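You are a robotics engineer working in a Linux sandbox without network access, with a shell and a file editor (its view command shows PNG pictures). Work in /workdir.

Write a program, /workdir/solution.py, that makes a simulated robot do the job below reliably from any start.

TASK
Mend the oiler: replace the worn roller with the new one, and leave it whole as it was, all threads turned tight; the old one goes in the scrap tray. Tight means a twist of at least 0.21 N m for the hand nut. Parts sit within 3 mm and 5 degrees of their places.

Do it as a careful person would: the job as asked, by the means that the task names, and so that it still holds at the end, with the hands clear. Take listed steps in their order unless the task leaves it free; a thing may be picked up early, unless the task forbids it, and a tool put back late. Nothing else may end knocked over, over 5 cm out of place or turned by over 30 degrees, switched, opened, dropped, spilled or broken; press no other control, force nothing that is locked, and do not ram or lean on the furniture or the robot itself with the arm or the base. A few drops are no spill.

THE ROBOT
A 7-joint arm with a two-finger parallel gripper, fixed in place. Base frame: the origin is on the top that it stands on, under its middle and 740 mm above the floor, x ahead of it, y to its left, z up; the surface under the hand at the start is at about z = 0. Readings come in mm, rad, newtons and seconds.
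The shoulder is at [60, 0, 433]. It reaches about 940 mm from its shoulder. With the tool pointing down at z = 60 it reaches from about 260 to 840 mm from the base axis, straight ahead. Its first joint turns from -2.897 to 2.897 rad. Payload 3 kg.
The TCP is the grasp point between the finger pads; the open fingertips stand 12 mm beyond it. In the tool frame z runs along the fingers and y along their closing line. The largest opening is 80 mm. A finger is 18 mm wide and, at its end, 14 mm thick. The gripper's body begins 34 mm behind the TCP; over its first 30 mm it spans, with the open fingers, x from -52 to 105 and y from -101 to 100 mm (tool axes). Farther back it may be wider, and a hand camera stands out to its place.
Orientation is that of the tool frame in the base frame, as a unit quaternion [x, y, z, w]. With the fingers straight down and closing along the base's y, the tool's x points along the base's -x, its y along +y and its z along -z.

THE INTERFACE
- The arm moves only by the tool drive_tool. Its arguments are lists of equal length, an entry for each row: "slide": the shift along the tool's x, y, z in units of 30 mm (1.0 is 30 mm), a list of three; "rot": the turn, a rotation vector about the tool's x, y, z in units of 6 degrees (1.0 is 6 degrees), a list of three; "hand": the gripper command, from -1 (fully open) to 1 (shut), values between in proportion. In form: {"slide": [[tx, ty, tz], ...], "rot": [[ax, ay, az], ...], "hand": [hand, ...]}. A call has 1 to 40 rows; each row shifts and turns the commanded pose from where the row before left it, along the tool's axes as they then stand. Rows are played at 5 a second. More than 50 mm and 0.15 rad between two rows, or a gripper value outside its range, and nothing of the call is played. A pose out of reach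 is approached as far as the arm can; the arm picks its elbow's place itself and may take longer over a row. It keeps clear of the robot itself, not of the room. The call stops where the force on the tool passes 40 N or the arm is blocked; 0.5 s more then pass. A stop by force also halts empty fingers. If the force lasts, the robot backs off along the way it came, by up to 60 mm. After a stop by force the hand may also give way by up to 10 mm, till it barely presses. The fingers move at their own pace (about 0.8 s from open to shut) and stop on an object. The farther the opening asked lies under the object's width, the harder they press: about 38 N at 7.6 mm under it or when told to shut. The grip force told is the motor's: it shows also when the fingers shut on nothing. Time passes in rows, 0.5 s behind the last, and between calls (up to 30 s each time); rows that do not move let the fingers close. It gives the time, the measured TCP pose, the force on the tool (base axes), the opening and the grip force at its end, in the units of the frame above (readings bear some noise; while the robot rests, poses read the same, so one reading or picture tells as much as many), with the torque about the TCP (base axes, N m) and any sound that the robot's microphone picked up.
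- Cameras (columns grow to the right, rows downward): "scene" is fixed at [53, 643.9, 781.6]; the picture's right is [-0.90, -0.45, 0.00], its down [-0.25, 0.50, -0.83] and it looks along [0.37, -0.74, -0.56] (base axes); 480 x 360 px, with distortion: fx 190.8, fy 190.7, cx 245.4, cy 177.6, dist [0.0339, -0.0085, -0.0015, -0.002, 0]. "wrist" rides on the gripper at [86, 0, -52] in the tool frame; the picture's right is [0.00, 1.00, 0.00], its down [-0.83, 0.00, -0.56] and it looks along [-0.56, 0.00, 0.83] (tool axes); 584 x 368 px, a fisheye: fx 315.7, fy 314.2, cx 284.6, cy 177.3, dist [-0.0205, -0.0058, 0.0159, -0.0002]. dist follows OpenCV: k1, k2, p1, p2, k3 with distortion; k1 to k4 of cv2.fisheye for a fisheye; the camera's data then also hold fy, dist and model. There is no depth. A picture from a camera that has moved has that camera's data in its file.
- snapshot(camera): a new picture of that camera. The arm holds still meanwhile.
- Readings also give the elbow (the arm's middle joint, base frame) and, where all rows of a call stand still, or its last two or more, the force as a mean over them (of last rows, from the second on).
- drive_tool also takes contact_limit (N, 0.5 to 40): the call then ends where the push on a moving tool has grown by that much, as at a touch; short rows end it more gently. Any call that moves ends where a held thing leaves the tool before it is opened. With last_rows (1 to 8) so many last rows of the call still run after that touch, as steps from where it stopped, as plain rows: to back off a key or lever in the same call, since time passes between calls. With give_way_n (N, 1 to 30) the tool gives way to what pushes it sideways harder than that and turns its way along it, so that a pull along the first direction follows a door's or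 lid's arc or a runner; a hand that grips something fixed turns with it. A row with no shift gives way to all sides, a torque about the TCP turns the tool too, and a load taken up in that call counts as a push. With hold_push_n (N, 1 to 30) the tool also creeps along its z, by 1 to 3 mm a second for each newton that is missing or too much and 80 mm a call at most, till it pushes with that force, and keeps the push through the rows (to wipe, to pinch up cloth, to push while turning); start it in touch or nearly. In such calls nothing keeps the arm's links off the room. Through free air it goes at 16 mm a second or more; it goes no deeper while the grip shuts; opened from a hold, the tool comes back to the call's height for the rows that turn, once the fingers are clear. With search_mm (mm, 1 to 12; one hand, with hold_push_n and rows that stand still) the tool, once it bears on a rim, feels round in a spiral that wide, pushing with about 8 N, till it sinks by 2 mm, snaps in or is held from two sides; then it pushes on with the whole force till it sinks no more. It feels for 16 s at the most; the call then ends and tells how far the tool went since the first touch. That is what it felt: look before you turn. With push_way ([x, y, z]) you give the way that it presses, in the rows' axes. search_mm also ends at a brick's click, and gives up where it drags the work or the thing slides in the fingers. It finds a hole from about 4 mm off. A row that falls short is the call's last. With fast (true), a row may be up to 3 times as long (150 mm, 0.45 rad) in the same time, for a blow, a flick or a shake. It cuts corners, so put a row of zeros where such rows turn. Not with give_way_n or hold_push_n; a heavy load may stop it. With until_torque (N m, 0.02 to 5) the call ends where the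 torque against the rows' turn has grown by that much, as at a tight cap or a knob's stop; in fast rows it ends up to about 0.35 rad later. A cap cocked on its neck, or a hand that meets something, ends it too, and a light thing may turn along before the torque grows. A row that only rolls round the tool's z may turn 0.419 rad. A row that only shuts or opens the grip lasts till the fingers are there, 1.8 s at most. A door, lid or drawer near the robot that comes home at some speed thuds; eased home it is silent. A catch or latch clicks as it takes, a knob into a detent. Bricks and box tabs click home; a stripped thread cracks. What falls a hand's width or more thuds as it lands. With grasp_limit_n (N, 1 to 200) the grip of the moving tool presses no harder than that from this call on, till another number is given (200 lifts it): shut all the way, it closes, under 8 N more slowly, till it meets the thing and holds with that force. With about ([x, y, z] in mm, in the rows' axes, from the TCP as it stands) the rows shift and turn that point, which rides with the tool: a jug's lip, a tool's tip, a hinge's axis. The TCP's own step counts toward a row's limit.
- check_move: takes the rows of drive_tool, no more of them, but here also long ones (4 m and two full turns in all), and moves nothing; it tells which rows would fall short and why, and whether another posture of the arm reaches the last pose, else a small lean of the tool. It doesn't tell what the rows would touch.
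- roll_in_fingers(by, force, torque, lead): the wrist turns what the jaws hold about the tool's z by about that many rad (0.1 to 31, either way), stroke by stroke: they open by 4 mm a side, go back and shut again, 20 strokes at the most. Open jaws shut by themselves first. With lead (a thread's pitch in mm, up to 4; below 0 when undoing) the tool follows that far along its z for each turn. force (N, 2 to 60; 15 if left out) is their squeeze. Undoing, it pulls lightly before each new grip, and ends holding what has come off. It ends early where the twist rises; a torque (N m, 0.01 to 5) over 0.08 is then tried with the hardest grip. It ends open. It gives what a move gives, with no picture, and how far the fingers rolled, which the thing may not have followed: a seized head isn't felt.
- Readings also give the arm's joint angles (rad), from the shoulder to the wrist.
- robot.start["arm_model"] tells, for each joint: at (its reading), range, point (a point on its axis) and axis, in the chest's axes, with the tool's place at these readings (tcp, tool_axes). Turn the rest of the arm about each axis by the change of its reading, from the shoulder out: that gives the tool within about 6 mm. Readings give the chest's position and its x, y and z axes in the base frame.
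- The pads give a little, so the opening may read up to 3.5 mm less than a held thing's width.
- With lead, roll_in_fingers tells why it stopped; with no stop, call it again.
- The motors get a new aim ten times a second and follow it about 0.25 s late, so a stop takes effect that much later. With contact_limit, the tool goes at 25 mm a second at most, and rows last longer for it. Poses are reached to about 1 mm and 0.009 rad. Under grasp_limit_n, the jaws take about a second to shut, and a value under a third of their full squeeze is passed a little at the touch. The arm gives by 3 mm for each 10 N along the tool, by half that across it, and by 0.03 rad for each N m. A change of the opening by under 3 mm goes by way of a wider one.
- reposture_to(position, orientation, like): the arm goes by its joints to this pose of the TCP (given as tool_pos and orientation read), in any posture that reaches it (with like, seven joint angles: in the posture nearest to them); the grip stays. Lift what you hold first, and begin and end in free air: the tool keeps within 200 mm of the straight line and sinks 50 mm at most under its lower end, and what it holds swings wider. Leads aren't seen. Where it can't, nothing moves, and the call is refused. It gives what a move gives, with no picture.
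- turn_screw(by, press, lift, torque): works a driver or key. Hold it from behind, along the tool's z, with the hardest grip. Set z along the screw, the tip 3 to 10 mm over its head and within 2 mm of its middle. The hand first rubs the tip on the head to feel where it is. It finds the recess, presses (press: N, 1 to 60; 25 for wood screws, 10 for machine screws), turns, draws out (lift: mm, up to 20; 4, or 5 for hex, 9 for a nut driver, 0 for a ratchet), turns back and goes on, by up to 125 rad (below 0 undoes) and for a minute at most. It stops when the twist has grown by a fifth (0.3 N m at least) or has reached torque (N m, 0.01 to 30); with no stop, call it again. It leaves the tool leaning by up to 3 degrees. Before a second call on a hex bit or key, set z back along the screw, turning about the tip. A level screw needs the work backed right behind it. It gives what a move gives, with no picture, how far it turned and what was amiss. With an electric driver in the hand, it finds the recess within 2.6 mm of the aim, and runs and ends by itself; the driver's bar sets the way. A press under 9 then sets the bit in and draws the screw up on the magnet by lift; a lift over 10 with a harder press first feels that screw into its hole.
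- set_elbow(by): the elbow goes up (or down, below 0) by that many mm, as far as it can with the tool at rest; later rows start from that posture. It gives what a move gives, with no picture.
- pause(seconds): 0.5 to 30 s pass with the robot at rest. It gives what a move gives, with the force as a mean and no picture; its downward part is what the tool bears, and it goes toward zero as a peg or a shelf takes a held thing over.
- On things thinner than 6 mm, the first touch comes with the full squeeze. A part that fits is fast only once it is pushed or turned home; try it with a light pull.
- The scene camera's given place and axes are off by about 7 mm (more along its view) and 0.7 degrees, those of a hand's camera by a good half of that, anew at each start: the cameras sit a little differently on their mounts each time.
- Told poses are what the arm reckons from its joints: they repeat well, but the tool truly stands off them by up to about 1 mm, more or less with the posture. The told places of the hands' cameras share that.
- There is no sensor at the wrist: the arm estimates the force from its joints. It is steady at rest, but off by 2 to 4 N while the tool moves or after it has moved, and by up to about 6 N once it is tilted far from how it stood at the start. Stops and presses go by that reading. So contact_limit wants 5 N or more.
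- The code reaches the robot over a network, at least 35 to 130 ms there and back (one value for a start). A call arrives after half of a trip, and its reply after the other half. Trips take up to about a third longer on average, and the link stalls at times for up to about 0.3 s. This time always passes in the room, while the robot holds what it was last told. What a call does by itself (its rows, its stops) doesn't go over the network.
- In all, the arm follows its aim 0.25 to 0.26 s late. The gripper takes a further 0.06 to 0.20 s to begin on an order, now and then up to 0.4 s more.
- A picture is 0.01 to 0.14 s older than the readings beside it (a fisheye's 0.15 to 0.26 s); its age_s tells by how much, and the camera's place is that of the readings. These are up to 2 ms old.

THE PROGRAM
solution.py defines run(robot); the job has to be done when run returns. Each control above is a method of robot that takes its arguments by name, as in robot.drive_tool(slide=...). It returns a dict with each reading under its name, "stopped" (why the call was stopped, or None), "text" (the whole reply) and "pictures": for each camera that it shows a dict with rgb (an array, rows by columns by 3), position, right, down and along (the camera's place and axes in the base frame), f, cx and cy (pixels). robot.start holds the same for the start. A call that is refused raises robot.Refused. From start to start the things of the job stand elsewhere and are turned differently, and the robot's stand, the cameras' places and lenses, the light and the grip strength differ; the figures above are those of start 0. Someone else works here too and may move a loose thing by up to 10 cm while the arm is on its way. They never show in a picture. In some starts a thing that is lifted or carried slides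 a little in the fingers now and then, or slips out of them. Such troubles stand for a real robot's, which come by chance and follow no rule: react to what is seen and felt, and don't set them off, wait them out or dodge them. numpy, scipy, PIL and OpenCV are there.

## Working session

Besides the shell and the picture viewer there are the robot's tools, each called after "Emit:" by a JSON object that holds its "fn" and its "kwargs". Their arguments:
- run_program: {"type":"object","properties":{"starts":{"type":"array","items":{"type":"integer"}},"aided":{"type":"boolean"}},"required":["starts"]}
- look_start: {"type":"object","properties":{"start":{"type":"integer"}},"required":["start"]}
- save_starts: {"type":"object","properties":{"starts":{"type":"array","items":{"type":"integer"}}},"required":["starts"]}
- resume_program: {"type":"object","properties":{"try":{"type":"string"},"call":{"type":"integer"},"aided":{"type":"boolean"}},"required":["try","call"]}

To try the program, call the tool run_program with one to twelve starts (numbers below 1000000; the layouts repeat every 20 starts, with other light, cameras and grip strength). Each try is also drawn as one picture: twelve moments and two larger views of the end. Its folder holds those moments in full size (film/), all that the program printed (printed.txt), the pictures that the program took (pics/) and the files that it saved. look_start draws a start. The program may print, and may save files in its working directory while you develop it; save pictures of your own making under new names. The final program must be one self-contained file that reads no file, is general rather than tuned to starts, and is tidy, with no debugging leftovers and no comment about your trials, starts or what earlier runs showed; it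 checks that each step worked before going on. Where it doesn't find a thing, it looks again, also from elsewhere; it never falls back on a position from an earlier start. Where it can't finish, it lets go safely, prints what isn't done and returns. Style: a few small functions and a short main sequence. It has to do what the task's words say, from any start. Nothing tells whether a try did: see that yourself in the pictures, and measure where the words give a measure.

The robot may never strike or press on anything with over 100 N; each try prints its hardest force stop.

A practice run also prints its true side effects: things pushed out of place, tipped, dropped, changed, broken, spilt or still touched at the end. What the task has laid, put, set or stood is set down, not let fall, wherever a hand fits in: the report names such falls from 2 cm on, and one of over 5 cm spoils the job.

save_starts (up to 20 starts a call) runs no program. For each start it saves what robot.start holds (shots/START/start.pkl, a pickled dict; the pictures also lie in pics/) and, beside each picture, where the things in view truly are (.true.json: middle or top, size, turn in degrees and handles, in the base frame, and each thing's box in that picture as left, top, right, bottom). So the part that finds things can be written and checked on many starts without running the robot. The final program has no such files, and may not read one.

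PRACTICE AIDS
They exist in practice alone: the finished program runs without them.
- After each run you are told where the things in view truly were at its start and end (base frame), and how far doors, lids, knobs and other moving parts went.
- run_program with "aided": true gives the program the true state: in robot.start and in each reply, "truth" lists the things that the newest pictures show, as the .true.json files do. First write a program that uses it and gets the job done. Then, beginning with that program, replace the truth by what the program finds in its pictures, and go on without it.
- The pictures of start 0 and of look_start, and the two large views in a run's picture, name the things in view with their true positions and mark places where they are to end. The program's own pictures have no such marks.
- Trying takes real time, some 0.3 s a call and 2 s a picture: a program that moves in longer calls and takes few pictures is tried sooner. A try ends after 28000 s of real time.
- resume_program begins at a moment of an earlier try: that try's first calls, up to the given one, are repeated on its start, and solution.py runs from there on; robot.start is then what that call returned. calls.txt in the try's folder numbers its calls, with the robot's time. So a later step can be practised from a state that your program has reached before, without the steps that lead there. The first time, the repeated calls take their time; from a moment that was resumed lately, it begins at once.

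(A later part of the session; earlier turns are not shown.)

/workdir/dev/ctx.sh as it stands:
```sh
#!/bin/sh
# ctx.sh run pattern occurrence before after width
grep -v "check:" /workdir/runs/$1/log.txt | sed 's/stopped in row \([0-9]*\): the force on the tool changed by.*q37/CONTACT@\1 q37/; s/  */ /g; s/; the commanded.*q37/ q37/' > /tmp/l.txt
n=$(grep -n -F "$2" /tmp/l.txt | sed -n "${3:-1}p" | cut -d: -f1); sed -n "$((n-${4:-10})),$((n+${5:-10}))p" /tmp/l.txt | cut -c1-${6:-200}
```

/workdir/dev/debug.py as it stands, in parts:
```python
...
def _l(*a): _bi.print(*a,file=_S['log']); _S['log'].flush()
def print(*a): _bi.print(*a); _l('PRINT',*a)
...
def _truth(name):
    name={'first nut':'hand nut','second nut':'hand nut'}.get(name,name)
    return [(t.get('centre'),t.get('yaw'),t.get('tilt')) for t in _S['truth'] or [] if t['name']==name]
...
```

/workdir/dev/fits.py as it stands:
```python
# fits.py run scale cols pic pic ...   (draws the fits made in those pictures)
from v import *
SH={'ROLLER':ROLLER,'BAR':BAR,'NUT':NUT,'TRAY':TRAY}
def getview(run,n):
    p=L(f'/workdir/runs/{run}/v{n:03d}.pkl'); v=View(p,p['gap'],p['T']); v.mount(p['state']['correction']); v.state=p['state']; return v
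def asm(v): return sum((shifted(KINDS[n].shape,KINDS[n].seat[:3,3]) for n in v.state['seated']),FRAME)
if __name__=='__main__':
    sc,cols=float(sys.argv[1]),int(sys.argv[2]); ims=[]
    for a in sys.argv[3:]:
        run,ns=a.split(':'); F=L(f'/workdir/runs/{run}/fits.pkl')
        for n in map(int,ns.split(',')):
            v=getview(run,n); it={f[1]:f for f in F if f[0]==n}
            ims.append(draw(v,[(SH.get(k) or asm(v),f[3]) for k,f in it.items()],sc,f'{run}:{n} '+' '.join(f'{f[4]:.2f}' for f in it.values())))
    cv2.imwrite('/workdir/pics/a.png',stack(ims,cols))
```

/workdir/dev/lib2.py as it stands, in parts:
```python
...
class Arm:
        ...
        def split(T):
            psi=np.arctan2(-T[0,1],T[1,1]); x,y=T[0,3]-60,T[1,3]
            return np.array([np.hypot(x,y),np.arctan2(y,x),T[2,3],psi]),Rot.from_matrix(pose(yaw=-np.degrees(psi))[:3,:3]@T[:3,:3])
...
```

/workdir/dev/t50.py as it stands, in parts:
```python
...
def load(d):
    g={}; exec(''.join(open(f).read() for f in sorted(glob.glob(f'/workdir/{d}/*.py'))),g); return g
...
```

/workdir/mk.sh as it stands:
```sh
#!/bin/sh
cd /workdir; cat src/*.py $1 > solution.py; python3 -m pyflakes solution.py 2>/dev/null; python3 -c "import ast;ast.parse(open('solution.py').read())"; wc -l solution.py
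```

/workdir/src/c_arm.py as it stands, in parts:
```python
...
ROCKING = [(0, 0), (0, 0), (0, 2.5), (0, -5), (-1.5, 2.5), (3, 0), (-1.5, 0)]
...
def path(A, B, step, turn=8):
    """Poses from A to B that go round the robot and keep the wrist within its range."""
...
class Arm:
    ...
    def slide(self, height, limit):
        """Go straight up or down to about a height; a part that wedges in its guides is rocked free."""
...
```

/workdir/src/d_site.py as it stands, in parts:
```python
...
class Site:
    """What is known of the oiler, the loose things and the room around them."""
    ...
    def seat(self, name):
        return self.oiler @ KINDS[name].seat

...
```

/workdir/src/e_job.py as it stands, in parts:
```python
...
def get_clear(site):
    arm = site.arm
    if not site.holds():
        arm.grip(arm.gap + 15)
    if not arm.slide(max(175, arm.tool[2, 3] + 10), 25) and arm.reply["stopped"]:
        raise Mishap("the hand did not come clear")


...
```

```bash
cd /workdir/dev && dev_=1; ../dev/ctx.sh 036_start143 "PRINT The pressure roller: the arm" 1 3 24 170 | grep -v "locate\|drive"; python3 - <<'EOF'
import pickle,glob
for n in range(15,37):
    p=pickle.load(open(f'/workdir/runs/036_start143/v{n:03d}.pkl','rb'))
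    print(n,[(t['name'][:8],t.get('centre')) for t in p['truth'] if t['name'] in('pressure roller','oil bar')], {k[:8]:v[:2,3].round().tolist() for k,v in p['state']['loose'].items() if k in('pressure roller','oil bar')})
EOF
python3 fits.py 0.8 2 036_start143:19,22
```

```text
== park [] real 350
!! MISHAP in park : the arm was stopped on its way
PRINT The pressure roller: the arm was stopped on its way.
== recover ['pressure roller'] real 354
 PIC 17
 PIC 18
== take ['pressure roller'] real 373
 PIC 19
15 [('pressure', [95.0, -550.0, 79.0]), ('oil bar', [-6.0, -429.0, 69.0])] {}
16 [('pressure', [95.0, -549.0, 129.0]), ('oil bar', [-5.0, -430.0, 24.0])] {'oil bar': [-5.0, -428.0]}
17 [('pressure', [101.0, -549.0, 110.0]), ('oil bar', [-5.0, -430.0, 24.0])] {'oil bar': [-5.0, -428.0], 'pressure': [128.0, -511.0]}
18 [('pressure', [101.0, -549.0, 110.0]), ('oil bar', [-5.0, -430.0, 24.0])] {'oil bar': [-5.0, -428.0], 'pressure': [128.0, -511.0]}
19 [('pressure', [101.0, -549.0, 160.0]), ('oil bar', [-5.0, -430.0, 24.0])] {'oil bar': [-5.0, -428.0]}
20 [('pressure', [296.0, -231.0, 67.0]), ('oil bar', [-5.0, -430.0, 24.0])] {'oil bar': [-5.0, -428.0]}
21 [('pressure', [292.0, -231.0, 21.0]), ('oil bar', [-5.0, -430.0, 24.0])] {'oil bar': [-5.0, -428.0], 'pressure': [296.0, -231.0]}
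22 [('pressure', [292.0, -231.0, 21.0]), ('oil bar', [-5.0, -430.0, 24.0])] {'oil bar': [-5.0, -428.0], 'pressure': [296.0, -231.0]}
23 [('pressure', [292.0, -231.0, 21.0]), ('oil bar', [-5.0, -430.0, 24.0])] {'oil bar': [-5.0, -428.0], 'pressure': [296.0, -231.0]}
24 [('pressure', [292.0, -231.0, 21.0]), ('oil bar', [-5.0, -430.0, 24.0])] {'oil bar': [-5.0, -428.0], 'pressure': [296.0, -231.0]}
25 [('pressure', [292.0, -231.0, 21.0]), ('oil bar', [-5.0, -430.0, 24.0])] {'oil bar': [-5.0, -428.0], 'pressure': [296.0, -231.0]}
26 [('pressure', [292.0, -231.0, 21.0]), ('oil bar', [-5.0, -430.0, 24.0])] {'oil bar': [-5.0, -428.0], 'pressure': [296.0, -231.0]}
27 [('pressure', [292.0, -231.0, 21.0]), ('oil bar', [-5.0, -430.0, 24.0])] {'oil bar': [-5.0, -428.0], 'pressure': [296.0, -231.0]}
28 [('oil bar', [-5.0, -430.0, 24.0])] {'oil bar': [-5.0, -428.0], 'pressure': [296.0, -231.0]}
29 [('pressure', [292.0, -231.0, 21.0]), ('oil bar', [-5.0, -430.0, 24.0])] {'oil bar': [-5.0, -428.0], 'pressure': [296.0, -231.0]}
30 [('pressure', [292.0, -231.0, 21.0]), ('oil bar', [-5.0, -430.0, 24.0])] {'oil bar': [-5.0, -428.0], 'pressure': [296.0, -231.0]}
31 [('pressure', [292.0, -231.0, 21.0]), ('oil bar', [-5.0, -430.0, 24.0])] {'oil bar': [-5.0, -428.0], 'pressure': [296.0, -231.0]}
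32 [('pressure', [292.0, -231.0, 21.0]), ('oil bar', [-5.0, -430.0, 24.0])] {'oil bar': [-5.0, -428.0], 'pressure': [296.0, -231.0]}
33 [('pressure', [292.0, -231.0, 21.0]), ('oil bar', [-5.0, -430.0, 24.0])] {'oil bar': [-5.0, -428.0], 'pressure': [296.0, -231.0]}
34 [('pressure', [373.0, -212.0, 21.0]), ('oil bar', [-5.0, -430.0, 24.0])] {'oil bar': [-5.0, -428.0], 'pressure': [296.0, -231.0]}
35 [('pressure', [373.0, -212.0, 21.0]), ('oil bar', [-5.0, -430.0, 24.0])] {'oil bar': [-5.0, -428.0], 'pressure': [296.0, -231.0]}
36 [('pressure', [373.0, -212.0, 21.0]), ('oil bar', [-5.0, -430.0, 24.0])] {'oil bar': [-5.0, -428.0], 'pressure': [372.0, -212.0]}
```

View /workdir/pics/a.png

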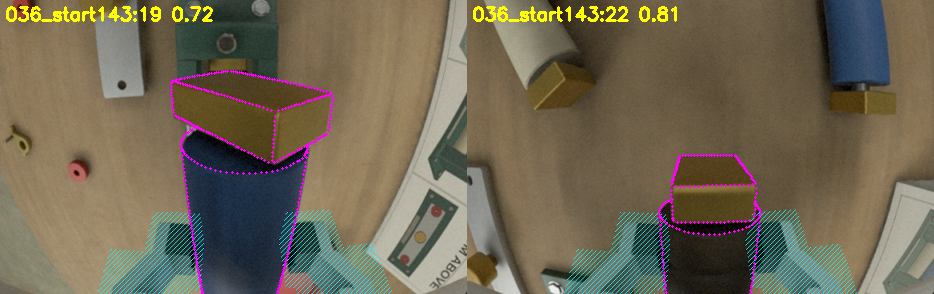

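```bash
cd /workdir/dev && cat > exp_jam.py <<'EOF'

def restore(robot):
    site=Site(robot); site.__dict__.update(_pk.load(open('/workdir/dev/resume.pkl','rb'))); site.arm.opening=0 if site.held else site.arm.gap
    return site
def _run(robot):
    site=restore(robot); arm=site.arm; seat=site.seat(site.held)
    mode=open('/workdir/dev/mode.txt').read().split()
    if 'wrong' in mode: ROCKING[:]=[(p,-r) for p,r in ROCKING]
    if 'up' in mode: get_clear(site); _l('clear')
    else: _l('slide',arm.slide((seat@inv(site.in_hand))[2,3]-2,10))
    arm.robot.snapshot(camera='wrist'); _l(_truth('new roller'))
EOF
echo "wrong down" > mode.txt; cd .. && ./mk.sh "dev/debug.py dev/exp_jam.py"
```

```text
1455 solution.py
```

Emit:
{"fn": "resume_program", "kwargs": {"try": "033_start143", "call": 273, "aided": true}}

```text
start 143: the program ran to its end; ended at 514 s after 5 calls; force stops 0; side effects: oil felt is still touched; picture: runs/037_start143/film.png
truly, at the start (base frame, mm): new roller middle [77.0, -232.0, 21.0], turned -56.0 degrees; oil bar middle [95.0, -550.0, 126.0], turned -90.0 degrees; hand nut middle [95.0, -470.0, 122.0], turned -90.0 degrees; hand nut middle [95.0, -630.0, 122.0], turned -90.0 degrees; scrap tray top [185.0, -825.0, 4.0], turned -93.0 degrees; leaflet middle [430.0, -573.0, 133.0], turned -95.0 degrees
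truly, at the end (base frame, mm): new roller middle [95.0, -550.0, 37.0], turned -90.0 degrees; pressure roller middle [-5.0, -390.0, 21.0], turned 0.0 degrees; oil bar middle [14.0, -514.0, 30.0], turned -73.0 degrees; hand nut middle [-125.0, -409.0, 8.0], turned -82.0 degrees; hand nut middle [-85.0, -609.0, 8.0], turned 3.0 degrees; worn roller middle [186.0, -816.0, 25.0], turned -93.0 degrees; scrap tray top [185.0, -825.0, 4.0], turned -93.0 degrees; pawl middle [-180.0, -570.0, 14.0], turned -89.0 degrees; scrap tray middle [185.0, -825.0, 18.0], turned -93.0 degrees; leaflet middle [430.0, -573.0, 133.0], turned -95.0 degrees
END real 10 cpu 1
```

```bash
cd /workdir && d=$(ls -d runs/*_start143 | tail -1); echo $d; cut -c1-200 $d/log.txt | sed 's/stopped in row \([0-9]*\): the force on the tool changed by.*/CONTACT@\1/'; echo "wrong up" > dev/mode.txt
```

```text
runs/037_start143
 507.4 #1 drive n16 10 [94.5, -515.6, 103.3] F [4.9, 4.1, 2.0] Tz -0.05 gap 39.3 46.4 CONTACT@2
 508.4 #2 drive n16 10 [94.4, -515.7, 102.0] F [3.7, 3.3, 1.0] Tz 0.01 gap 39.3 46.1 CONTACT@2
 509.6 #3 drive n3 20 [93.7, -516.5, 101.8] F [2.5, 3.7, 1.1] Tz -0.12 gap 39.3 46.5   q37 0.01 -0.052  
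 513.5 #4 drive n16 10 [93.3, -516.3, 45.3] F [0.2, 0.5, 1.4] Tz -0.07 gap 39.3 47.0 CONTACT@16
slide True
       PIC 0
[([95.0, -550.0, 37.0], -90.0, 1)]
```

Emit:
{"fn": "resume_program", "kwargs": {"try": "033_start143", "call": 273, "aided": true}}

```text
start 143: the program ran to its end; ended at 514 s after 5 calls; force stops 0; side effects: oil felt is still touched; picture: runs/038_start143/film.png
truly, at the start (base frame, mm): new roller middle [77.0, -232.0, 21.0], turned -56.0 degrees; oil bar middle [95.0, -550.0, 126.0], turned -90.0 degrees; hand nut middle [95.0, -470.0, 122.0], turned -90.0 degrees; hand nut middle [95.0, -630.0, 122.0], turned -90.0 degrees; scrap tray top [185.0, -825.0, 4.0], turned -93.0 degrees; leaflet middle [430.0, -573.0, 133.0], turned -95.0 degrees
truly, at the end (base frame, mm): new roller middle [97.0, -550.0, 164.0], turned -90.0 degrees; pressure roller middle [-5.0, -390.0, 21.0], turned 0.0 degrees; oil bar middle [14.0, -514.0, 30.0], turned -73.0 degrees; hand nut middle [-125.0, -409.0, 8.0], turned -82.0 degrees; hand nut middle [-85.0, -609.0, 8.0], turned 3.0 degrees; worn roller middle [186.0, -816.0, 25.0], turned -93.0 degrees; pawl middle [-180.0, -570.0, 14.0], turned -89.0 degrees; leaflet middle [430.0, -573.0, 133.0], turned -95.0 degrees; scrap tray middle [185.0, -825.0, 18.0], turned -93.0 degrees
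END real 10 cpu 1
```

```bash
cd /workdir && d=$(ls -d runs/*_start143 | tail -1); echo $d; cut -c1-200 $d/log.txt | sed 's/stopped in row \([0-9]*\): the force on the tool changed by.*/CONTACT@\1/'
```

```text
runs/038_start143
 508.0 #1 drive n18 25 [94.3, -516.1, 110.0] F [1.9, -0.4, -0.7] Tz -0.05 gap 39.3 46.9 CONTACT@5
 509.2 #2 drive n16 25 [94.3, -516.1, 110.4] F [2.7, -1.4, 1.6] Tz 0.12 gap 39.3 46.1 CONTACT@3
 510.3 #3 drive n3 20 [94.0, -516.2, 110.5] F [-1.3, 0.7, 0.8] Tz -0.03 gap 39.3 46.3   q37 0.01 -0.063  
 514.1 #4 drive n16 25 [95.0, -516.0, 174.7] F [1.1, -0.2, -0.4] Tz 0.06 gap 39.3 46.9   q37 -0.002 -0.058 [-1.5  0.5 -0.   2.   0.1  1.1 -0.1] 
clear
       PIC 0
[([97.0, -550.0, 164.0], -90.0, 4)]
```

```bash
cd /workdir && echo "down" > dev/mode.txt
```

```text
(no output)
```

Emit:
{"fn": "resume_program", "kwargs": {"try": "033_start143", "call": 273, "aided": true}}

```text
start 143: the program ran to its end; ended at 519 s after 9 calls; force stops 0; side effects: oil felt is still touched; picture: runs/039_start143/film.png
truly, at the start (base frame, mm): new roller middle [77.0, -232.0, 21.0], turned -56.0 degrees; oil bar middle [95.0, -550.0, 126.0], turned -90.0 degrees; hand nut middle [95.0, -470.0, 122.0], turned -90.0 degrees; hand nut middle [95.0, -630.0, 122.0], turned -90.0 degrees; scrap tray top [185.0, -825.0, 4.0], turned -93.0 degrees; leaflet middle [430.0, -573.0, 133.0], turned -95.0 degrees
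truly, at the end (base frame, mm): new roller middle [96.0, -549.0, 38.0], turned -90.0 degrees; pressure roller middle [-5.0, -390.0, 21.0], turned 0.0 degrees; oil bar middle [14.0, -514.0, 30.0], turned -73.0 degrees; hand nut middle [-125.0, -409.0, 8.0], turned -82.0 degrees; hand nut middle [-85.0, -609.0, 8.0], turned 3.0 degrees; worn roller middle [186.0, -816.0, 25.0], turned -93.0 degrees; scrap tray top [185.0, -825.0, 4.0], turned -93.0 degrees; pawl middle [-180.0, -570.0, 14.0], turned -89.0 degrees; scrap tray middle [185.0, -825.0, 18.0], turned -93.0 degrees; leaflet middle [430.0, -573.0, 133.0], turned -95.0 degrees
END real 15 cpu 1
```

```bash
cd /workdir && d=$(ls -d runs/*_start143 | tail -1); echo $d; cut -c1-200 $d/log.txt | sed 's/stopped in row \([0-9]*\): the force on the tool changed by.*/CONTACT@\1/'; echo "up" > dev/mode.txt
```

```text
runs/039_start143
 507.4 #1 drive n16 10 [94.5, -515.6, 103.3] F [4.9, 4.1, 2.0] Tz -0.05 gap 39.3 46.4 CONTACT@2
 508.4 #2 drive n16 10 [94.4, -515.7, 102.0] F [3.7, 3.3, 1.0] Tz 0.01 gap 39.3 46.1 CONTACT@2
 509.6 #3 drive n3 20 [94.5, -515.7, 102.1] F [2.8, 4.2, -0.3] Tz -0.09 gap 39.3 47.1   q37 -0.007 -0.012  
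 510.6 #4 drive n16 10 [94.5, -515.5, 101.9] F [0.7, 0.5, 0.3] Tz 0.06 gap 39.3 46.4 CONTACT@2
 512.4 #5 drive n6 20 [93.4, -515.7, 101.6] F [-2.8, -0.8, -2.2] Tz -0.03 gap 39.3 47.0   q37 0.023 -0.089  
 513.8 #6 drive n16 10 [93.5, -515.6, 93.0] F [0.7, -0.4, -1.5] Tz 0.14 gap 39.3 46.5 CONTACT@4
 515.1 #7 drive n4 20 [94.2, -516.0, 93.1] F [-0.4, -0.6, -0.1] Tz 0.13 gap 39.3 46.0   q37 0.003 -0.056  
 518.6 #8 drive n14 10 [94.1, -515.6, 46.1] F [-1.7, 1.4, 0.1] Tz -0.1 gap 39.3 46.8 CONTACT@14
slide True
       PIC 0
[([96.0, -549.0, 38.0], -90.0, 0)]
```

Emit:
{"fn": "resume_program", "kwargs": {"try": "033_start143", "call": 273, "aided": true}}

```text
start 143: the program ran to its end; ended at 522 s after 11 calls; force stops 0; side effects: oil felt is still touched; picture: runs/040_start143/film.png
truly, at the start (base frame, mm): new roller middle [77.0, -232.0, 21.0], turned -56.0 degrees; oil bar middle [95.0, -550.0, 126.0], turned -90.0 degrees; hand nut middle [95.0, -470.0, 122.0], turned -90.0 degrees; hand nut middle [95.0, -630.0, 122.0], turned -90.0 degrees; scrap tray top [185.0, -825.0, 4.0], turned -93.0 degrees; leaflet middle [430.0, -573.0, 133.0], turned -95.0 degrees
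truly, at the end (base frame, mm): new roller middle [96.0, -551.0, 167.0], turned -90.0 degrees; pressure roller middle [-5.0, -390.0, 21.0], turned 0.0 degrees; oil bar middle [14.0, -514.0, 30.0], turned -73.0 degrees; hand nut middle [-125.0, -409.0, 8.0], turned -82.0 degrees; hand nut middle [-85.0, -609.0, 8.0], turned 3.0 degrees; worn roller middle [186.0, -816.0, 25.0], turned -93.0 degrees; pawl middle [-180.0, -570.0, 14.0], turned -89.0 degrees; leaflet middle [430.0, -573.0, 133.0], turned -95.0 degrees; scrap tray middle [185.0, -825.0, 18.0], turned -93.0 degrees
END real 17 cpu 1
```

```bash
cd /workdir && d=$(ls -d runs/*_start143 | tail -1); echo $d; cut -c1-200 $d/log.txt | sed 's/stopped in row \([0-9]*\): the force on the tool changed by.*/CONTACT@\1/'
```

```text
runs/040_start143
 508.0 #1 drive n18 25 [94.2, -516.1, 109.4] F [2.6, -0.8, -3.1] Tz -0.02 gap 39.3 46.9 CONTACT@5
 509.2 #2 drive n17 25 [94.6, -516.3, 110.1] F [2.3, -1.7, 0.6] Tz 0.06 gap 39.3 46.7 CONTACT@3
 510.3 #3 drive n3 20 [94.8, -516.3, 110.2] F [2.6, 0.7, -0.2] Tz 0.05 gap 39.3 46.8   q37 -0.01 -0.017  
 511.6 #4 drive n16 25 [94.4, -516.2, 110.7] F [0.4, 0.7, 0.0] Tz -0.07 gap 39.3 46.6 CONTACT@3
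 513.4 #5 drive n6 20 [93.4, -516.2, 110.9] F [-3.2, -0.6, -0.4] Tz -0.04 gap 39.3 46.0   q37 0.014 -0.091  
 514.6 #6 drive n16 25 [93.4, -516.2, 111.3] F [-1.4, -2.8, 1.3] Tz 0.07 gap 39.3 45.9 CONTACT@3
 516.0 #7 drive n4 20 [94.1, -516.3, 111.3] F [-0.2, 0.6, -2.2] Tz -0.11 gap 39.3 45.9   q37 -0.003 -0.058  
 517.2 #8 drive n16 25 [94.2, -516.4, 112.2] F [0.8, -2.7, -4.7] Tz 0.07 gap 39.3 46.6 CONTACT@4
 518.6 #9 drive n4 20 [94.4, -516.3, 113.7] F [-1.2, 2.1, -0.4] Tz 0.2 gap 39.3 46.6   q37 -0.007 -0.065  
 522.4 #10 drive n16 25 [94.1, -516.1, 176.2] F [0.9, 1.6, -1.9] Tz -0.06 gap 39.3 46.2   q37 -0.023 -0.058 [-1.5  0.5 -0.   2.   0.1  1.  -0.1] 
clear
       PIC 0
[([96.0, -551.0, 167.0], -90.0, 1)]
```

```bash
cd /workdir && python3 - <<'EOF'
import glob,re,collections,os
tot=0; slips=collections.Counter(); fails=[]
for d in sorted(glob.glob('runs/0[23]*_start*')):
    b=int(d[5:8])
    f=d+'/printed.txt'
    if b<21 or not os.path.exists(f): continue
    t=open(f).read(); log=open(d+'/log.txt').read() if os.path.exists(d+'/log.txt') else ''
    if 'DROP' in t or not ('mended' in t or 'Stopped' in t): continue
    tot+=1
    parts=[m for m in re.findall(r'The (.*?): (?:it slipped out|the arm was stopped)',t)]
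    for p in set(x.split()[-1] for x in parts): slips[p]+=1
    if 'Stopped' in t: fails.append((d[5:],collections.Counter(re.findall(r'The (.*?): (.*)\.',t)).most_common(2)))
print(tot,slips)
for f in fails: print(f)
EOF
```

```text
85 Counter({'roller': 18, 'nut': 10, 'bar': 4})
('021_start27', [(('pressure roller', 'the arm was stopped on its way'), 2)])
('021_start28', [(('first nut', 'the arm was stopped on its way'), 8), (('second nut', 'it did not come tight'), 1)])
('021_start29', [(('oil bar', 'the oil bar is not where it was'), 8), (('oil bar', 'the arm was stopped on its way'), 1)])
('023_start47', [(('pressure roller', 'there is no free place on the bench'), 8)])
('023_start55', [(('new roller', 'no grip was found that suits'), 6), (('new roller', 'it slipped out of the fingers'), 2)])
('025_start61', [])
('030_start131', [(('first nut', 'the hand met something on its way down'), 8)])
('031_start132', [(('first nut', 'the hand cannot get at it'), 7), (('first nut', 'the arm was stopped on its way'), 1)])
('033_start209', [(('worn roller', 'something lies in the way'), 6), (('worn roller', 'the arm was stopped on its way'), 2)])
('036_start151', [(('second nut', 'the hand cannot get at it'), 7), (('pressure roller', 'the arm was stopped on its way'), 1)])
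```

```bash
cd /workdir && cp -r src src_041 && ./mk.sh && awk 'length>120' solution.py | wc -l && grep -n -i "truth\|pickle\|open(\|debug\|start [0-9]\|trial\b\|TODO" solution.py; grep -n "print(" solution.py; cp solution.py solution_041.bak
```

```text
1362 solution.py
0
1330:            print(f"The {name}: {trouble}.")
1359:        print("The oiler is mended.")
1362:        print(f"Stopped: {trouble}. Not done:", ", ".join(f"{step.__name__} {name}" for step, name in to_do))
```

Emit:
{"fn": "run_program", "kwargs": {"starts": [212,213,214,215,216,217,218,219,220,221,222,223]}}

```text
start 212: the program ran to its end; ended at 1013 s after 498 calls; force stops 0; side effects: none; picture: runs/041_start212/film.png
truly, at the start (base frame, mm): new roller middle [400.0, 272.0, 21.0], turned -147.0 degrees; pressure roller middle [534.0, 244.0, 79.0], turned 45.0 degrees; oil bar middle [534.0, 244.0, 126.0], turned 45.0 degrees; hand nut middle [477.0, 187.0, 122.0], turned 45.0 degrees; hand nut middle [590.0, 301.0, 122.0], turned 45.0 degrees; worn roller middle [534.0, 244.0, 37.0], turned 45.0 degrees; scrap tray top [665.0, 502.0, 4.0], turned 42.0 degrees; leaflet middle [331.0, 525.0, 133.0], turned 37.0 degrees
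truly, at the end (base frame, mm): new roller middle [534.0, 244.0, 37.0], turned 45.0 degrees; pressure roller middle [534.0, 244.0, 79.0], turned 45.0 degrees; oil bar middle [534.0, 244.0, 126.0], turned 45.0 degrees; hand nut middle [477.0, 187.0, 121.0], turned 110.0 degrees; hand nut middle [590.0, 301.0, 121.0], turned 147.0 degrees; worn roller middle [664.0, 503.0, 25.0], turned -138.0 degrees; scrap tray top [664.0, 502.0, 4.0], turned 42.0 degrees; pawl middle [742.0, 63.0, 14.0], turned 46.0 degrees; leaflet middle [331.0, 525.0, 133.0], turned 37.0 degrees; scrap tray middle [664.0, 502.0, 18.0], turned 42.0 degrees
The oil bar: the arm was stopped on its way.
The oiler is mended.

start 213: the program ran to its end; ended at 902 s after 491 calls; force stops 0; side effects: none; picture: runs/041_start213/film.png
truly, at the start (base frame, mm): new roller middle [454.0, -270.0, 21.0], turned 132.0 degrees; pressure roller middle [562.0, -216.0, 79.0], turned -45.0 degrees; oil bar middle [562.0, -216.0, 126.0], turned -45.0 degrees; hand nut middle [506.0, -159.0, 122.0], turned -45.0 degrees; hand nut middle [619.0, -272.0, 122.0], turned -45.0 degrees; worn roller middle [562.0, -216.0, 37.0], turned -45.0 degrees; scrap tray top [820.0, -346.0, 4.0], turned -48.0 degrees; pawl middle [382.0, -424.0, 14.0], turned -44.0 degrees
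truly, at the end (base frame, mm): new roller middle [562.0, -215.0, 37.0], turned 135.0 degrees; pressure roller middle [562.0, -216.0, 79.0], turned -45.0 degrees; oil bar middle [562.0, -216.0, 126.0], turned -45.0 degrees; hand nut middle [506.0, -159.0, 121.0], turned -140.0 degrees; hand nut middle [619.0, -272.0, 121.0], turned -37.0 degrees; worn roller middle [802.0, -341.0, 25.0], turned 132.0 degrees; scrap tray top [820.0, -347.0, 4.0], turned -48.0 degrees; pawl middle [382.0, -424.0, 14.0], turned -44.0 degrees; leaflet middle [842.0, -65.0, 133.0], turned -39.0 degrees; scrap tray middle [820.0, -347.0, 18.0], turned -48.0 degrees
The oiler is mended.

start 214: the program ran to its end; ended at 910 s after 515 calls; force stops 0; side effects: none; picture: runs/041_start214/film.png
truly, at the start (base frame, mm): new roller middle [326.0, 320.0, 21.0], turned -145.0 degrees; pressure roller middle [450.0, 195.0, 79.0], turned 0.0 degrees; oil bar middle [450.0, 195.0, 126.0], turned 0.0 degrees; hand nut middle [370.0, 195.0, 122.0], turned 0.0 degrees; hand nut middle [530.0, 195.0, 122.0], turned 0.0 degrees; worn roller middle [450.0, 195.0, 37.0], turned 0.0 degrees; scrap tray top [725.0, 285.0, 4.0], turned -3.0 degrees; pawl middle [469.0, -80.0, 14.0], turned 1.0 degrees
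truly, at the end (base frame, mm): new roller middle [450.0, 195.0, 37.0], turned 0.0 degrees; pressure roller middle [450.0, 194.0, 79.0], turned -180.0 degrees; oil bar middle [450.0, 194.0, 126.0], turned 0.0 degrees; hand nut middle [370.0, 195.0, 121.0], turned -92.0 degrees; hand nut middle [530.0, 195.0, 121.0], turned 48.0 degrees; worn roller middle [725.0, 285.0, 25.0], turned 177.0 degrees; scrap tray top [725.0, 285.0, 4.0], turned -3.0 degrees; pawl middle [469.0, -80.0, 14.0], turned 1.0 degrees; leaflet middle [515.0, 522.0, 133.0], turned -1.0 degrees; scrap tray middle [725.0, 285.0, 18.0], turned -3.0 degrees
The pressure roller: the pressure roller is not where it was.
The oiler is mended.

start 215: the program ran to its end; ended at 838 s after 469 calls; force stops 0; side effects: none; picture: runs/041_start215/film.png
truly, at the start (base frame, mm): new roller middle [527.0, 341.0, 21.0], turned -39.0 degrees; pressure roller middle [550.0, 195.0, 79.0], turned 0.0 degrees; oil bar middle [550.0, 195.0, 126.0], turned 0.0 degrees; hand nut middle [470.0, 195.0, 122.0], turned 0.0 degrees; hand nut middle [630.0, 195.0, 122.0], turned 0.0 degrees; worn roller middle [550.0, 195.0, 37.0], turned 0.0 degrees; scrap tray top [825.0, 285.0, 4.0], turned -3.0 degrees; steel strip coil middle [70.0, 600.0, 20.0], turned 0.0 degrees
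truly, at the end (base frame, mm): new roller middle [551.0, 195.0, 37.0], turned 0.0 degrees; pressure roller middle [549.0, 195.0, 79.0], turned 0.0 degrees; oil bar middle [551.0, 195.0, 126.0], turned 0.0 degrees; hand nut middle [470.0, 195.0, 121.0], turned 26.0 degrees; hand nut middle [630.0, 195.0, 121.0], turned -149.0 degrees; worn roller middle [826.0, 284.0, 25.0], turned 177.0 degrees; scrap tray top [825.0, 285.0, 4.0], turned -3.0 degrees; pawl middle [569.0, -80.0, 14.0], turned 1.0 degrees; leaflet middle [640.0, 537.0, 133.0], turned -4.0 degrees; scrap tray middle [825.0, 285.0, 18.0], turned -3.0 degrees
The oiler is mended.

start 216: the program ran to its end; ended at 927 s after 501 calls; force stops 1, the hardest at 40 N; side effects: none; picture: runs/041_start216/film.png
truly, at the start (base frame, mm): new roller middle [347.0, 272.0, 21.0], turned -171.0 degrees; pressure roller middle [322.0, 456.0, 79.0], turned 45.0 degrees; oil bar middle [322.0, 456.0, 126.0], turned 45.0 degrees; hand nut middle [265.0, 400.0, 122.0], turned 45.0 degrees; hand nut middle [378.0, 513.0, 122.0], turned 45.0 degrees; worn roller middle [322.0, 456.0, 37.0], turned 45.0 degrees; scrap tray top [452.0, 714.0, 4.0], turned 42.0 degrees; leaflet middle [195.0, 728.0, 133.0], turned 47.0 degrees
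truly, at the end (base frame, mm): new roller middle [322.0, 457.0, 37.0], turned -135.0 degrees; pressure roller middle [322.0, 456.0, 79.0], turned 45.0 degrees; oil bar middle [322.0, 457.0, 126.0], turned 45.0 degrees; hand nut middle [265.0, 400.0, 121.0], turned 72.0 degrees; hand nut middle [378.0, 513.0, 121.0], turned -96.0 degrees; worn roller middle [454.0, 715.0, 25.0], turned 42.0 degrees; scrap tray top [453.0, 714.0, 4.0], turned 42.0 degrees; pawl middle [530.0, 276.0, 14.0], turned 46.0 degrees; leaflet middle [195.0, 728.0, 133.0], turned 47.0 degrees; scrap tray middle [453.0, 714.0, 18.0], turned 42.0 degrees
The worn roller: the worn roller is not where it was.
The oiler is mended.

start 217: the program ran to its end; ended at 1045 s after 537 calls; force stops 0; side effects: none; picture: runs/041_start217/film.png
truly, at the start (base frame, mm): new roller middle [369.0, 273.0, 21.0], turned 179.0 degrees; pressure roller middle [450.0, 145.0, 79.0], turned 0.0 degrees; oil bar middle [450.0, 145.0, 126.0], turned 0.0 degrees; hand nut middle [370.0, 145.0, 122.0], turned 0.0 degrees; hand nut middle [530.0, 145.0, 122.0], turned 0.0 degrees; worn roller middle [450.0, 145.0, 37.0], turned 0.0 degrees; scrap tray top [725.0, 235.0, 4.0], turned -3.0 degrees; pawl middle [469.0, -130.0, 14.0], turned 1.0 degrees
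truly, at the end (base frame, mm): new roller middle [450.0, 145.0, 37.0], turned 180.0 degrees; pressure roller middle [450.0, 144.0, 79.0], turned 0.0 degrees; oil bar middle [451.0, 145.0, 126.0], turned 0.0 degrees; hand nut middle [370.0, 145.0, 121.0], turned -154.0 degrees; hand nut middle [530.0, 145.0, 121.0], turned -30.0 degrees; worn roller middle [725.0, 235.0, 25.0], turned 177.0 degrees; scrap tray top [725.0, 235.0, 4.0], turned -3.0 degrees; pawl middle [469.0, -130.0, 14.0], turned 1.0 degrees; leaflet middle [354.0, 454.0, 133.0], turned 7.0 degrees; scrap tray middle [725.0, 235.0, 18.0], turned -3.0 degrees
The oil bar: the arm was stopped on its way.
The oiler is mended.

start 218: the program ran to its end; ended at 855 s after 442 calls; force stops 0; side effects: none; picture: runs/041_start218/film.png
truly, at the start (base frame, mm): new roller middle [284.0, -135.0, 21.0], turned -111.0 degrees; pressure roller middle [491.0, -216.0, 79.0], turned -45.0 degrees; oil bar middle [491.0, -216.0, 126.0], turned -45.0 degrees; hand nut middle [435.0, -159.0, 122.0], turned -45.0 degrees; hand nut middle [548.0, -272.0, 122.0], turned -45.0 degrees; worn roller middle [491.0, -216.0, 37.0], turned -45.0 degrees; scrap tray top [750.0, -346.0, 4.0], turned -48.0 degrees; leaflet middle [622.0, 70.0, 133.0], turned -27.0 degrees; steel strip coil middle [438.0, 410.0, 20.0], turned -45.0 degrees
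truly, at the end (base frame, mm): new roller middle [491.0, -215.0, 37.0], turned 135.0 degrees; pressure roller middle [492.0, -216.0, 79.0], turned -45.0 degrees; oil bar middle [492.0, -216.0, 126.0], turned -45.0 degrees; hand nut middle [435.0, -159.0, 121.0], turned -63.0 degrees; hand nut middle [548.0, -272.0, 121.0], turned 152.0 degrees; worn roller middle [749.0, -346.0, 25.0], turned 132.0 degrees; scrap tray top [749.0, -346.0, 4.0], turned -48.0 degrees; pawl middle [311.0, -424.0, 14.0], turned -44.0 degrees; leaflet middle [622.0, 70.0, 133.0], turned -27.0 degrees; scrap tray middle [749.0, -346.0, 18.0], turned -48.0 degrees
The oiler is mended.

start 219: the program ran to its end; ended at 1351 s after 640 calls; force stops 1, the hardest at 40 N; side effects: none; picture: runs/041_start219/film.png
truly, at the start (base frame, mm): new roller middle [251.0, 456.0, 21.0], turned 70.0 degrees; pressure roller middle [550.0, 245.0, 79.0], turned 0.0 degrees; oil bar middle [550.0, 245.0, 126.0], turned 0.0 degrees; hand nut middle [470.0, 245.0, 122.0], turned 0.0 degrees; hand nut middle [630.0, 245.0, 122.0], turned 0.0 degrees; worn roller middle [550.0, 245.0, 37.0], turned 0.0 degrees; scrap tray top [825.0, 335.0, 4.0], turned -3.0 degrees; pawl middle [569.0, -30.0, 14.0], turned 1.0 degrees
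truly, at the end (base frame, mm): new roller middle [550.0, 245.0, 37.0], turned 0.0 degrees; pressure roller middle [550.0, 245.0, 79.0], turned 0.0 degrees; oil bar middle [550.0, 245.0, 126.0], turned 0.0 degrees; hand nut middle [470.0, 245.0, 121.0], turned 7.0 degrees; hand nut middle [630.0, 245.0, 121.0], turned 149.0 degrees; worn roller middle [808.0, 327.0, 25.0], turned 177.0 degrees; scrap tray top [825.0, 335.0, 4.0], turned -3.0 degrees; pawl middle [569.0, -30.0, 14.0], turned 1.0 degrees; leaflet middle [585.0, 566.0, 133.0], turned 5.0 degrees; scrap tray middle [825.0, 335.0, 18.0], turned -3.0 degrees
The first nut: the arm was stopped on its way.
The second nut: the arm was stopped on its way.
The oiler is mended.

start 220: the program ran to its end; ended at 1221 s after 567 calls; force stops 0; side effects: none; picture: runs/041_start220/film.png
truly, at the start (base frame, mm): new roller middle [508.0, -51.0, 21.0], turned 158.0 degrees; pressure roller middle [456.0, -180.0, 79.0], turned -45.0 degrees; oil bar middle [456.0, -180.0, 126.0], turned -45.0 degrees; hand nut middle [400.0, -124.0, 122.0], turned -45.0 degrees; hand nut middle [513.0, -237.0, 122.0], turned -45.0 degrees; worn roller middle [456.0, -180.0, 37.0], turned -45.0 degrees; scrap tray top [714.0, -311.0, 4.0], turned -48.0 degrees; pawl middle [275.0, -389.0, 14.0], turned -44.0 degrees
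truly, at the end (base frame, mm): new roller middle [456.0, -181.0, 37.0], turned 135.0 degrees; pressure roller middle [456.0, -180.0, 79.0], turned -45.0 degrees; oil bar middle [456.0, -181.0, 126.0], turned -45.0 degrees; hand nut middle [400.0, -124.0, 121.0], turned 146.0 degrees; hand nut middle [513.0, -237.0, 121.0], turned 20.0 degrees; worn roller middle [714.0, -310.0, 25.0], turned 132.0 degrees; scrap tray top [714.0, -311.0, 4.0], turned -48.0 degrees; pawl middle [275.0, -389.0, 14.0], turned -44.0 degrees; leaflet middle [758.0, -30.0, 133.0], turned -40.0 degrees; scrap tray middle [714.0, -311.0, 18.0], turned -48.0 degrees
The oiler is mended.

start 221: the program ran to its end; ended at 940 s after 458 calls; force stops 0; side effects: none; picture: runs/041_start221/film.png
truly, at the start (base frame, mm): new roller middle [327.0, 144.0, 21.0], turned -44.0 degrees; pressure roller middle [550.0, 145.0, 79.0], turned 0.0 degrees; oil bar middle [550.0, 145.0, 126.0], turned 0.0 degrees; hand nut middle [470.0, 145.0, 122.0], turned 0.0 degrees; hand nut middle [630.0, 145.0, 122.0], turned 0.0 degrees; worn roller middle [550.0, 145.0, 37.0], turned 0.0 degrees; scrap tray top [825.0, 235.0, 4.0], turned -3.0 degrees; pawl middle [570.0, -130.0, 14.0], turned 1.0 degrees
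truly, at the end (base frame, mm): new roller middle [550.0, 145.0, 37.0], turned -180.0 degrees; pressure roller middle [549.0, 145.0, 79.0], turned 0.0 degrees; oil bar middle [550.0, 145.0, 126.0], turned 0.0 degrees; hand nut middle [470.0, 145.0, 121.0], turned 17.0 degrees; hand nut middle [630.0, 145.0, 121.0], turned -135.0 degrees; worn roller middle [809.0, 244.0, 25.0], turned 177.0 degrees; scrap tray top [825.0, 235.0, 4.0], turned -3.0 degrees; pawl middle [570.0, -130.0, 14.0], turned 1.0 degrees; scrap tray middle [825.0, 235.0, 18.0], turned -3.0 degrees
The oiler is mended.

start 222: the program ran to its end; ended at 913 s after 490 calls; force stops 0; side effects: none; picture: runs/041_start222/film.png
truly, at the start (base frame, mm): new roller middle [649.0, 154.0, 21.0], turned 57.0 degrees; pressure roller middle [527.0, 251.0, 79.0], turned -135.0 degrees; oil bar middle [527.0, 251.0, 126.0], turned -135.0 degrees; hand nut middle [583.0, 307.0, 122.0], turned -135.0 degrees; hand nut middle [470.0, 194.0, 122.0], turned -135.0 degrees; worn roller middle [527.0, 251.0, 37.0], turned -135.0 degrees; scrap tray top [396.0, -7.0, 4.0], turned -138.0 degrees; scrap tray middle [396.0, -7.0, 18.0], turned -138.0 degrees
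truly, at the end (base frame, mm): new roller middle [527.0, 251.0, 37.0], turned 45.0 degrees; pressure roller middle [527.0, 251.0, 79.0], turned -135.0 degrees; oil bar middle [527.0, 250.0, 126.0], turned -135.0 degrees; hand nut middle [583.0, 307.0, 121.0], turned -118.0 degrees; hand nut middle [470.0, 194.0, 121.0], turned -172.0 degrees; worn roller middle [396.0, -7.0, 25.0], turned -138.0 degrees; scrap tray top [396.0, -7.0, 4.0], turned -138.0 degrees; scrap tray middle [396.0, -7.0, 18.0], turned -138.0 degrees; leaflet middle [813.0, 46.0, 133.0], turned -146.0 degrees; pawl middle [319.0, 432.0, 14.0], turned -134.0 degrees
The pressure roller: it slipped out of the fingers.
The worn roller: it slipped out of the fingers.
The worn roller: it slipped out of the fingers.
The oiler is mended.

start 223: the program ran to its end; ended at 871 s after 475 calls; force stops 0; side effects: none; picture: runs/041_start223/film.png
truly, at the start (base frame, mm): new roller middle [77.0, -232.0, 21.0], turned -56.0 degrees; oil bar middle [95.0, -550.0, 126.0], turned -90.0 degrees; hand nut middle [95.0, -470.0, 122.0], turned -90.0 degrees; hand nut middle [95.0, -630.0, 122.0], turned -90.0 degrees; scrap tray top [185.0, -825.0, 4.0], turned -93.0 degrees; steel strip coil middle [500.0, -70.0, 20.0], turned -90.0 degrees; leaflet middle [430.0, -573.0, 133.0], turned -95.0 degrees
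truly, at the end (base frame, mm): new roller middle [95.0, -550.0, 37.0], turned -90.0 degrees; pressure roller middle [95.0, -550.0, 79.0], turned -90.0 degrees; oil bar middle [95.0, -550.0, 126.0], turned -90.0 degrees; hand nut middle [95.0, -470.0, 121.0], turned -23.0 degrees; hand nut middle [95.0, -630.0, 121.0], turned 143.0 degrees; worn roller middle [195.0, -810.0, 25.0], turned 87.0 degrees; scrap tray top [185.0, -825.0, 4.0], turned -93.0 degrees; leaflet middle [430.0, -573.0, 133.0], turned -95.0 degrees; scrap tray middle [185.0, -825.0, 18.0], turned -93.0 degrees
The worn roller: the hand met something on its way down.
The oiler is mended.
```

```bash
cd /workdir && cmp solution.py solution_041.bak && for s in 212 213 214 215 216 217 218 219 220 221 222 223; do echo $s roll_in_fingers $(grep -c roll_in runs/041_start$s/calls.txt) repost $(grep -c repost runs/041_start$s/calls.txt) $(grep roll_in runs/041_start$s/calls.txt | awk '{printf "%s@%s ",$1,$2}') last $(tail -1 runs/041_start$s/calls.txt); done; ls runs/041_start220 runs/041_start220/film; head -3 runs/041_start220/calls.txt
```

```text
212 roll_in_fingers 3 repost 3 384@749.5 466@936.4 483@991.1 last 498 1012.9 s snapshot
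213 roll_in_fingers 2 repost 0 394@722.8 476@881.6 last 491 901.6 s snapshot
214 roll_in_fingers 2 repost 0 418@739.4 500@891.5 last 515 910.2 s snapshot
215 roll_in_fingers 2 repost 0 372@669.5 454@819.0 last 469 838.2 s snapshot
216 roll_in_fingers 2 repost 3 404@738.8 486@906.6 last 501 926.5 s snapshot
217 roll_in_fingers 3 repost 3 419@786.4 505@971.8 522@1024.6 last 537 1044.5 s snapshot
218 roll_in_fingers 3 repost 0 328@616.4 345@670.3 427@834.0 last 442 854.7 s snapshot
219 roll_in_fingers 7 repost 3 458@841.3 540@1020.6 557@1076.8 574@1143.0 591@1208.4 608@1277.6 625@1331.5 last 640 1350.9 s snapshot
220 roll_in_fingers 7 repost 3 385@729.5 402@788.1 419@845.6 436@902.4 453@968.6 535@1147.6 552@1200.6 last 567 1220.7 s snapshot
221 roll_in_fingers 4 repost 0 327@604.3 409@780.9 426@852.3 443@918.6 last 458 940.2 s snapshot
222 roll_in_fingers 2 repost 0 393@736.4 475@891.5 last 490 913.2 s snapshot
223 roll_in_fingers 2 repost 0 378@687.4 460@851.2 last 475 870.7 s snapshot
runs/041_start220:
calls.txt
film
film.png
pics
printed.txt
solution.py

runs/041_start220/film:
00_0s.png
01_52s.png
02_94s.png
03_140s.png
04_201s.png
05_282s.png
06_352s.png
07_490s.png
08_674s.png
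09_902s.png
10_1077s.png
11_1221s.png
1 0.1 s snapshot
2 1.8 s drive_tool
3 2.0 s check_move
```

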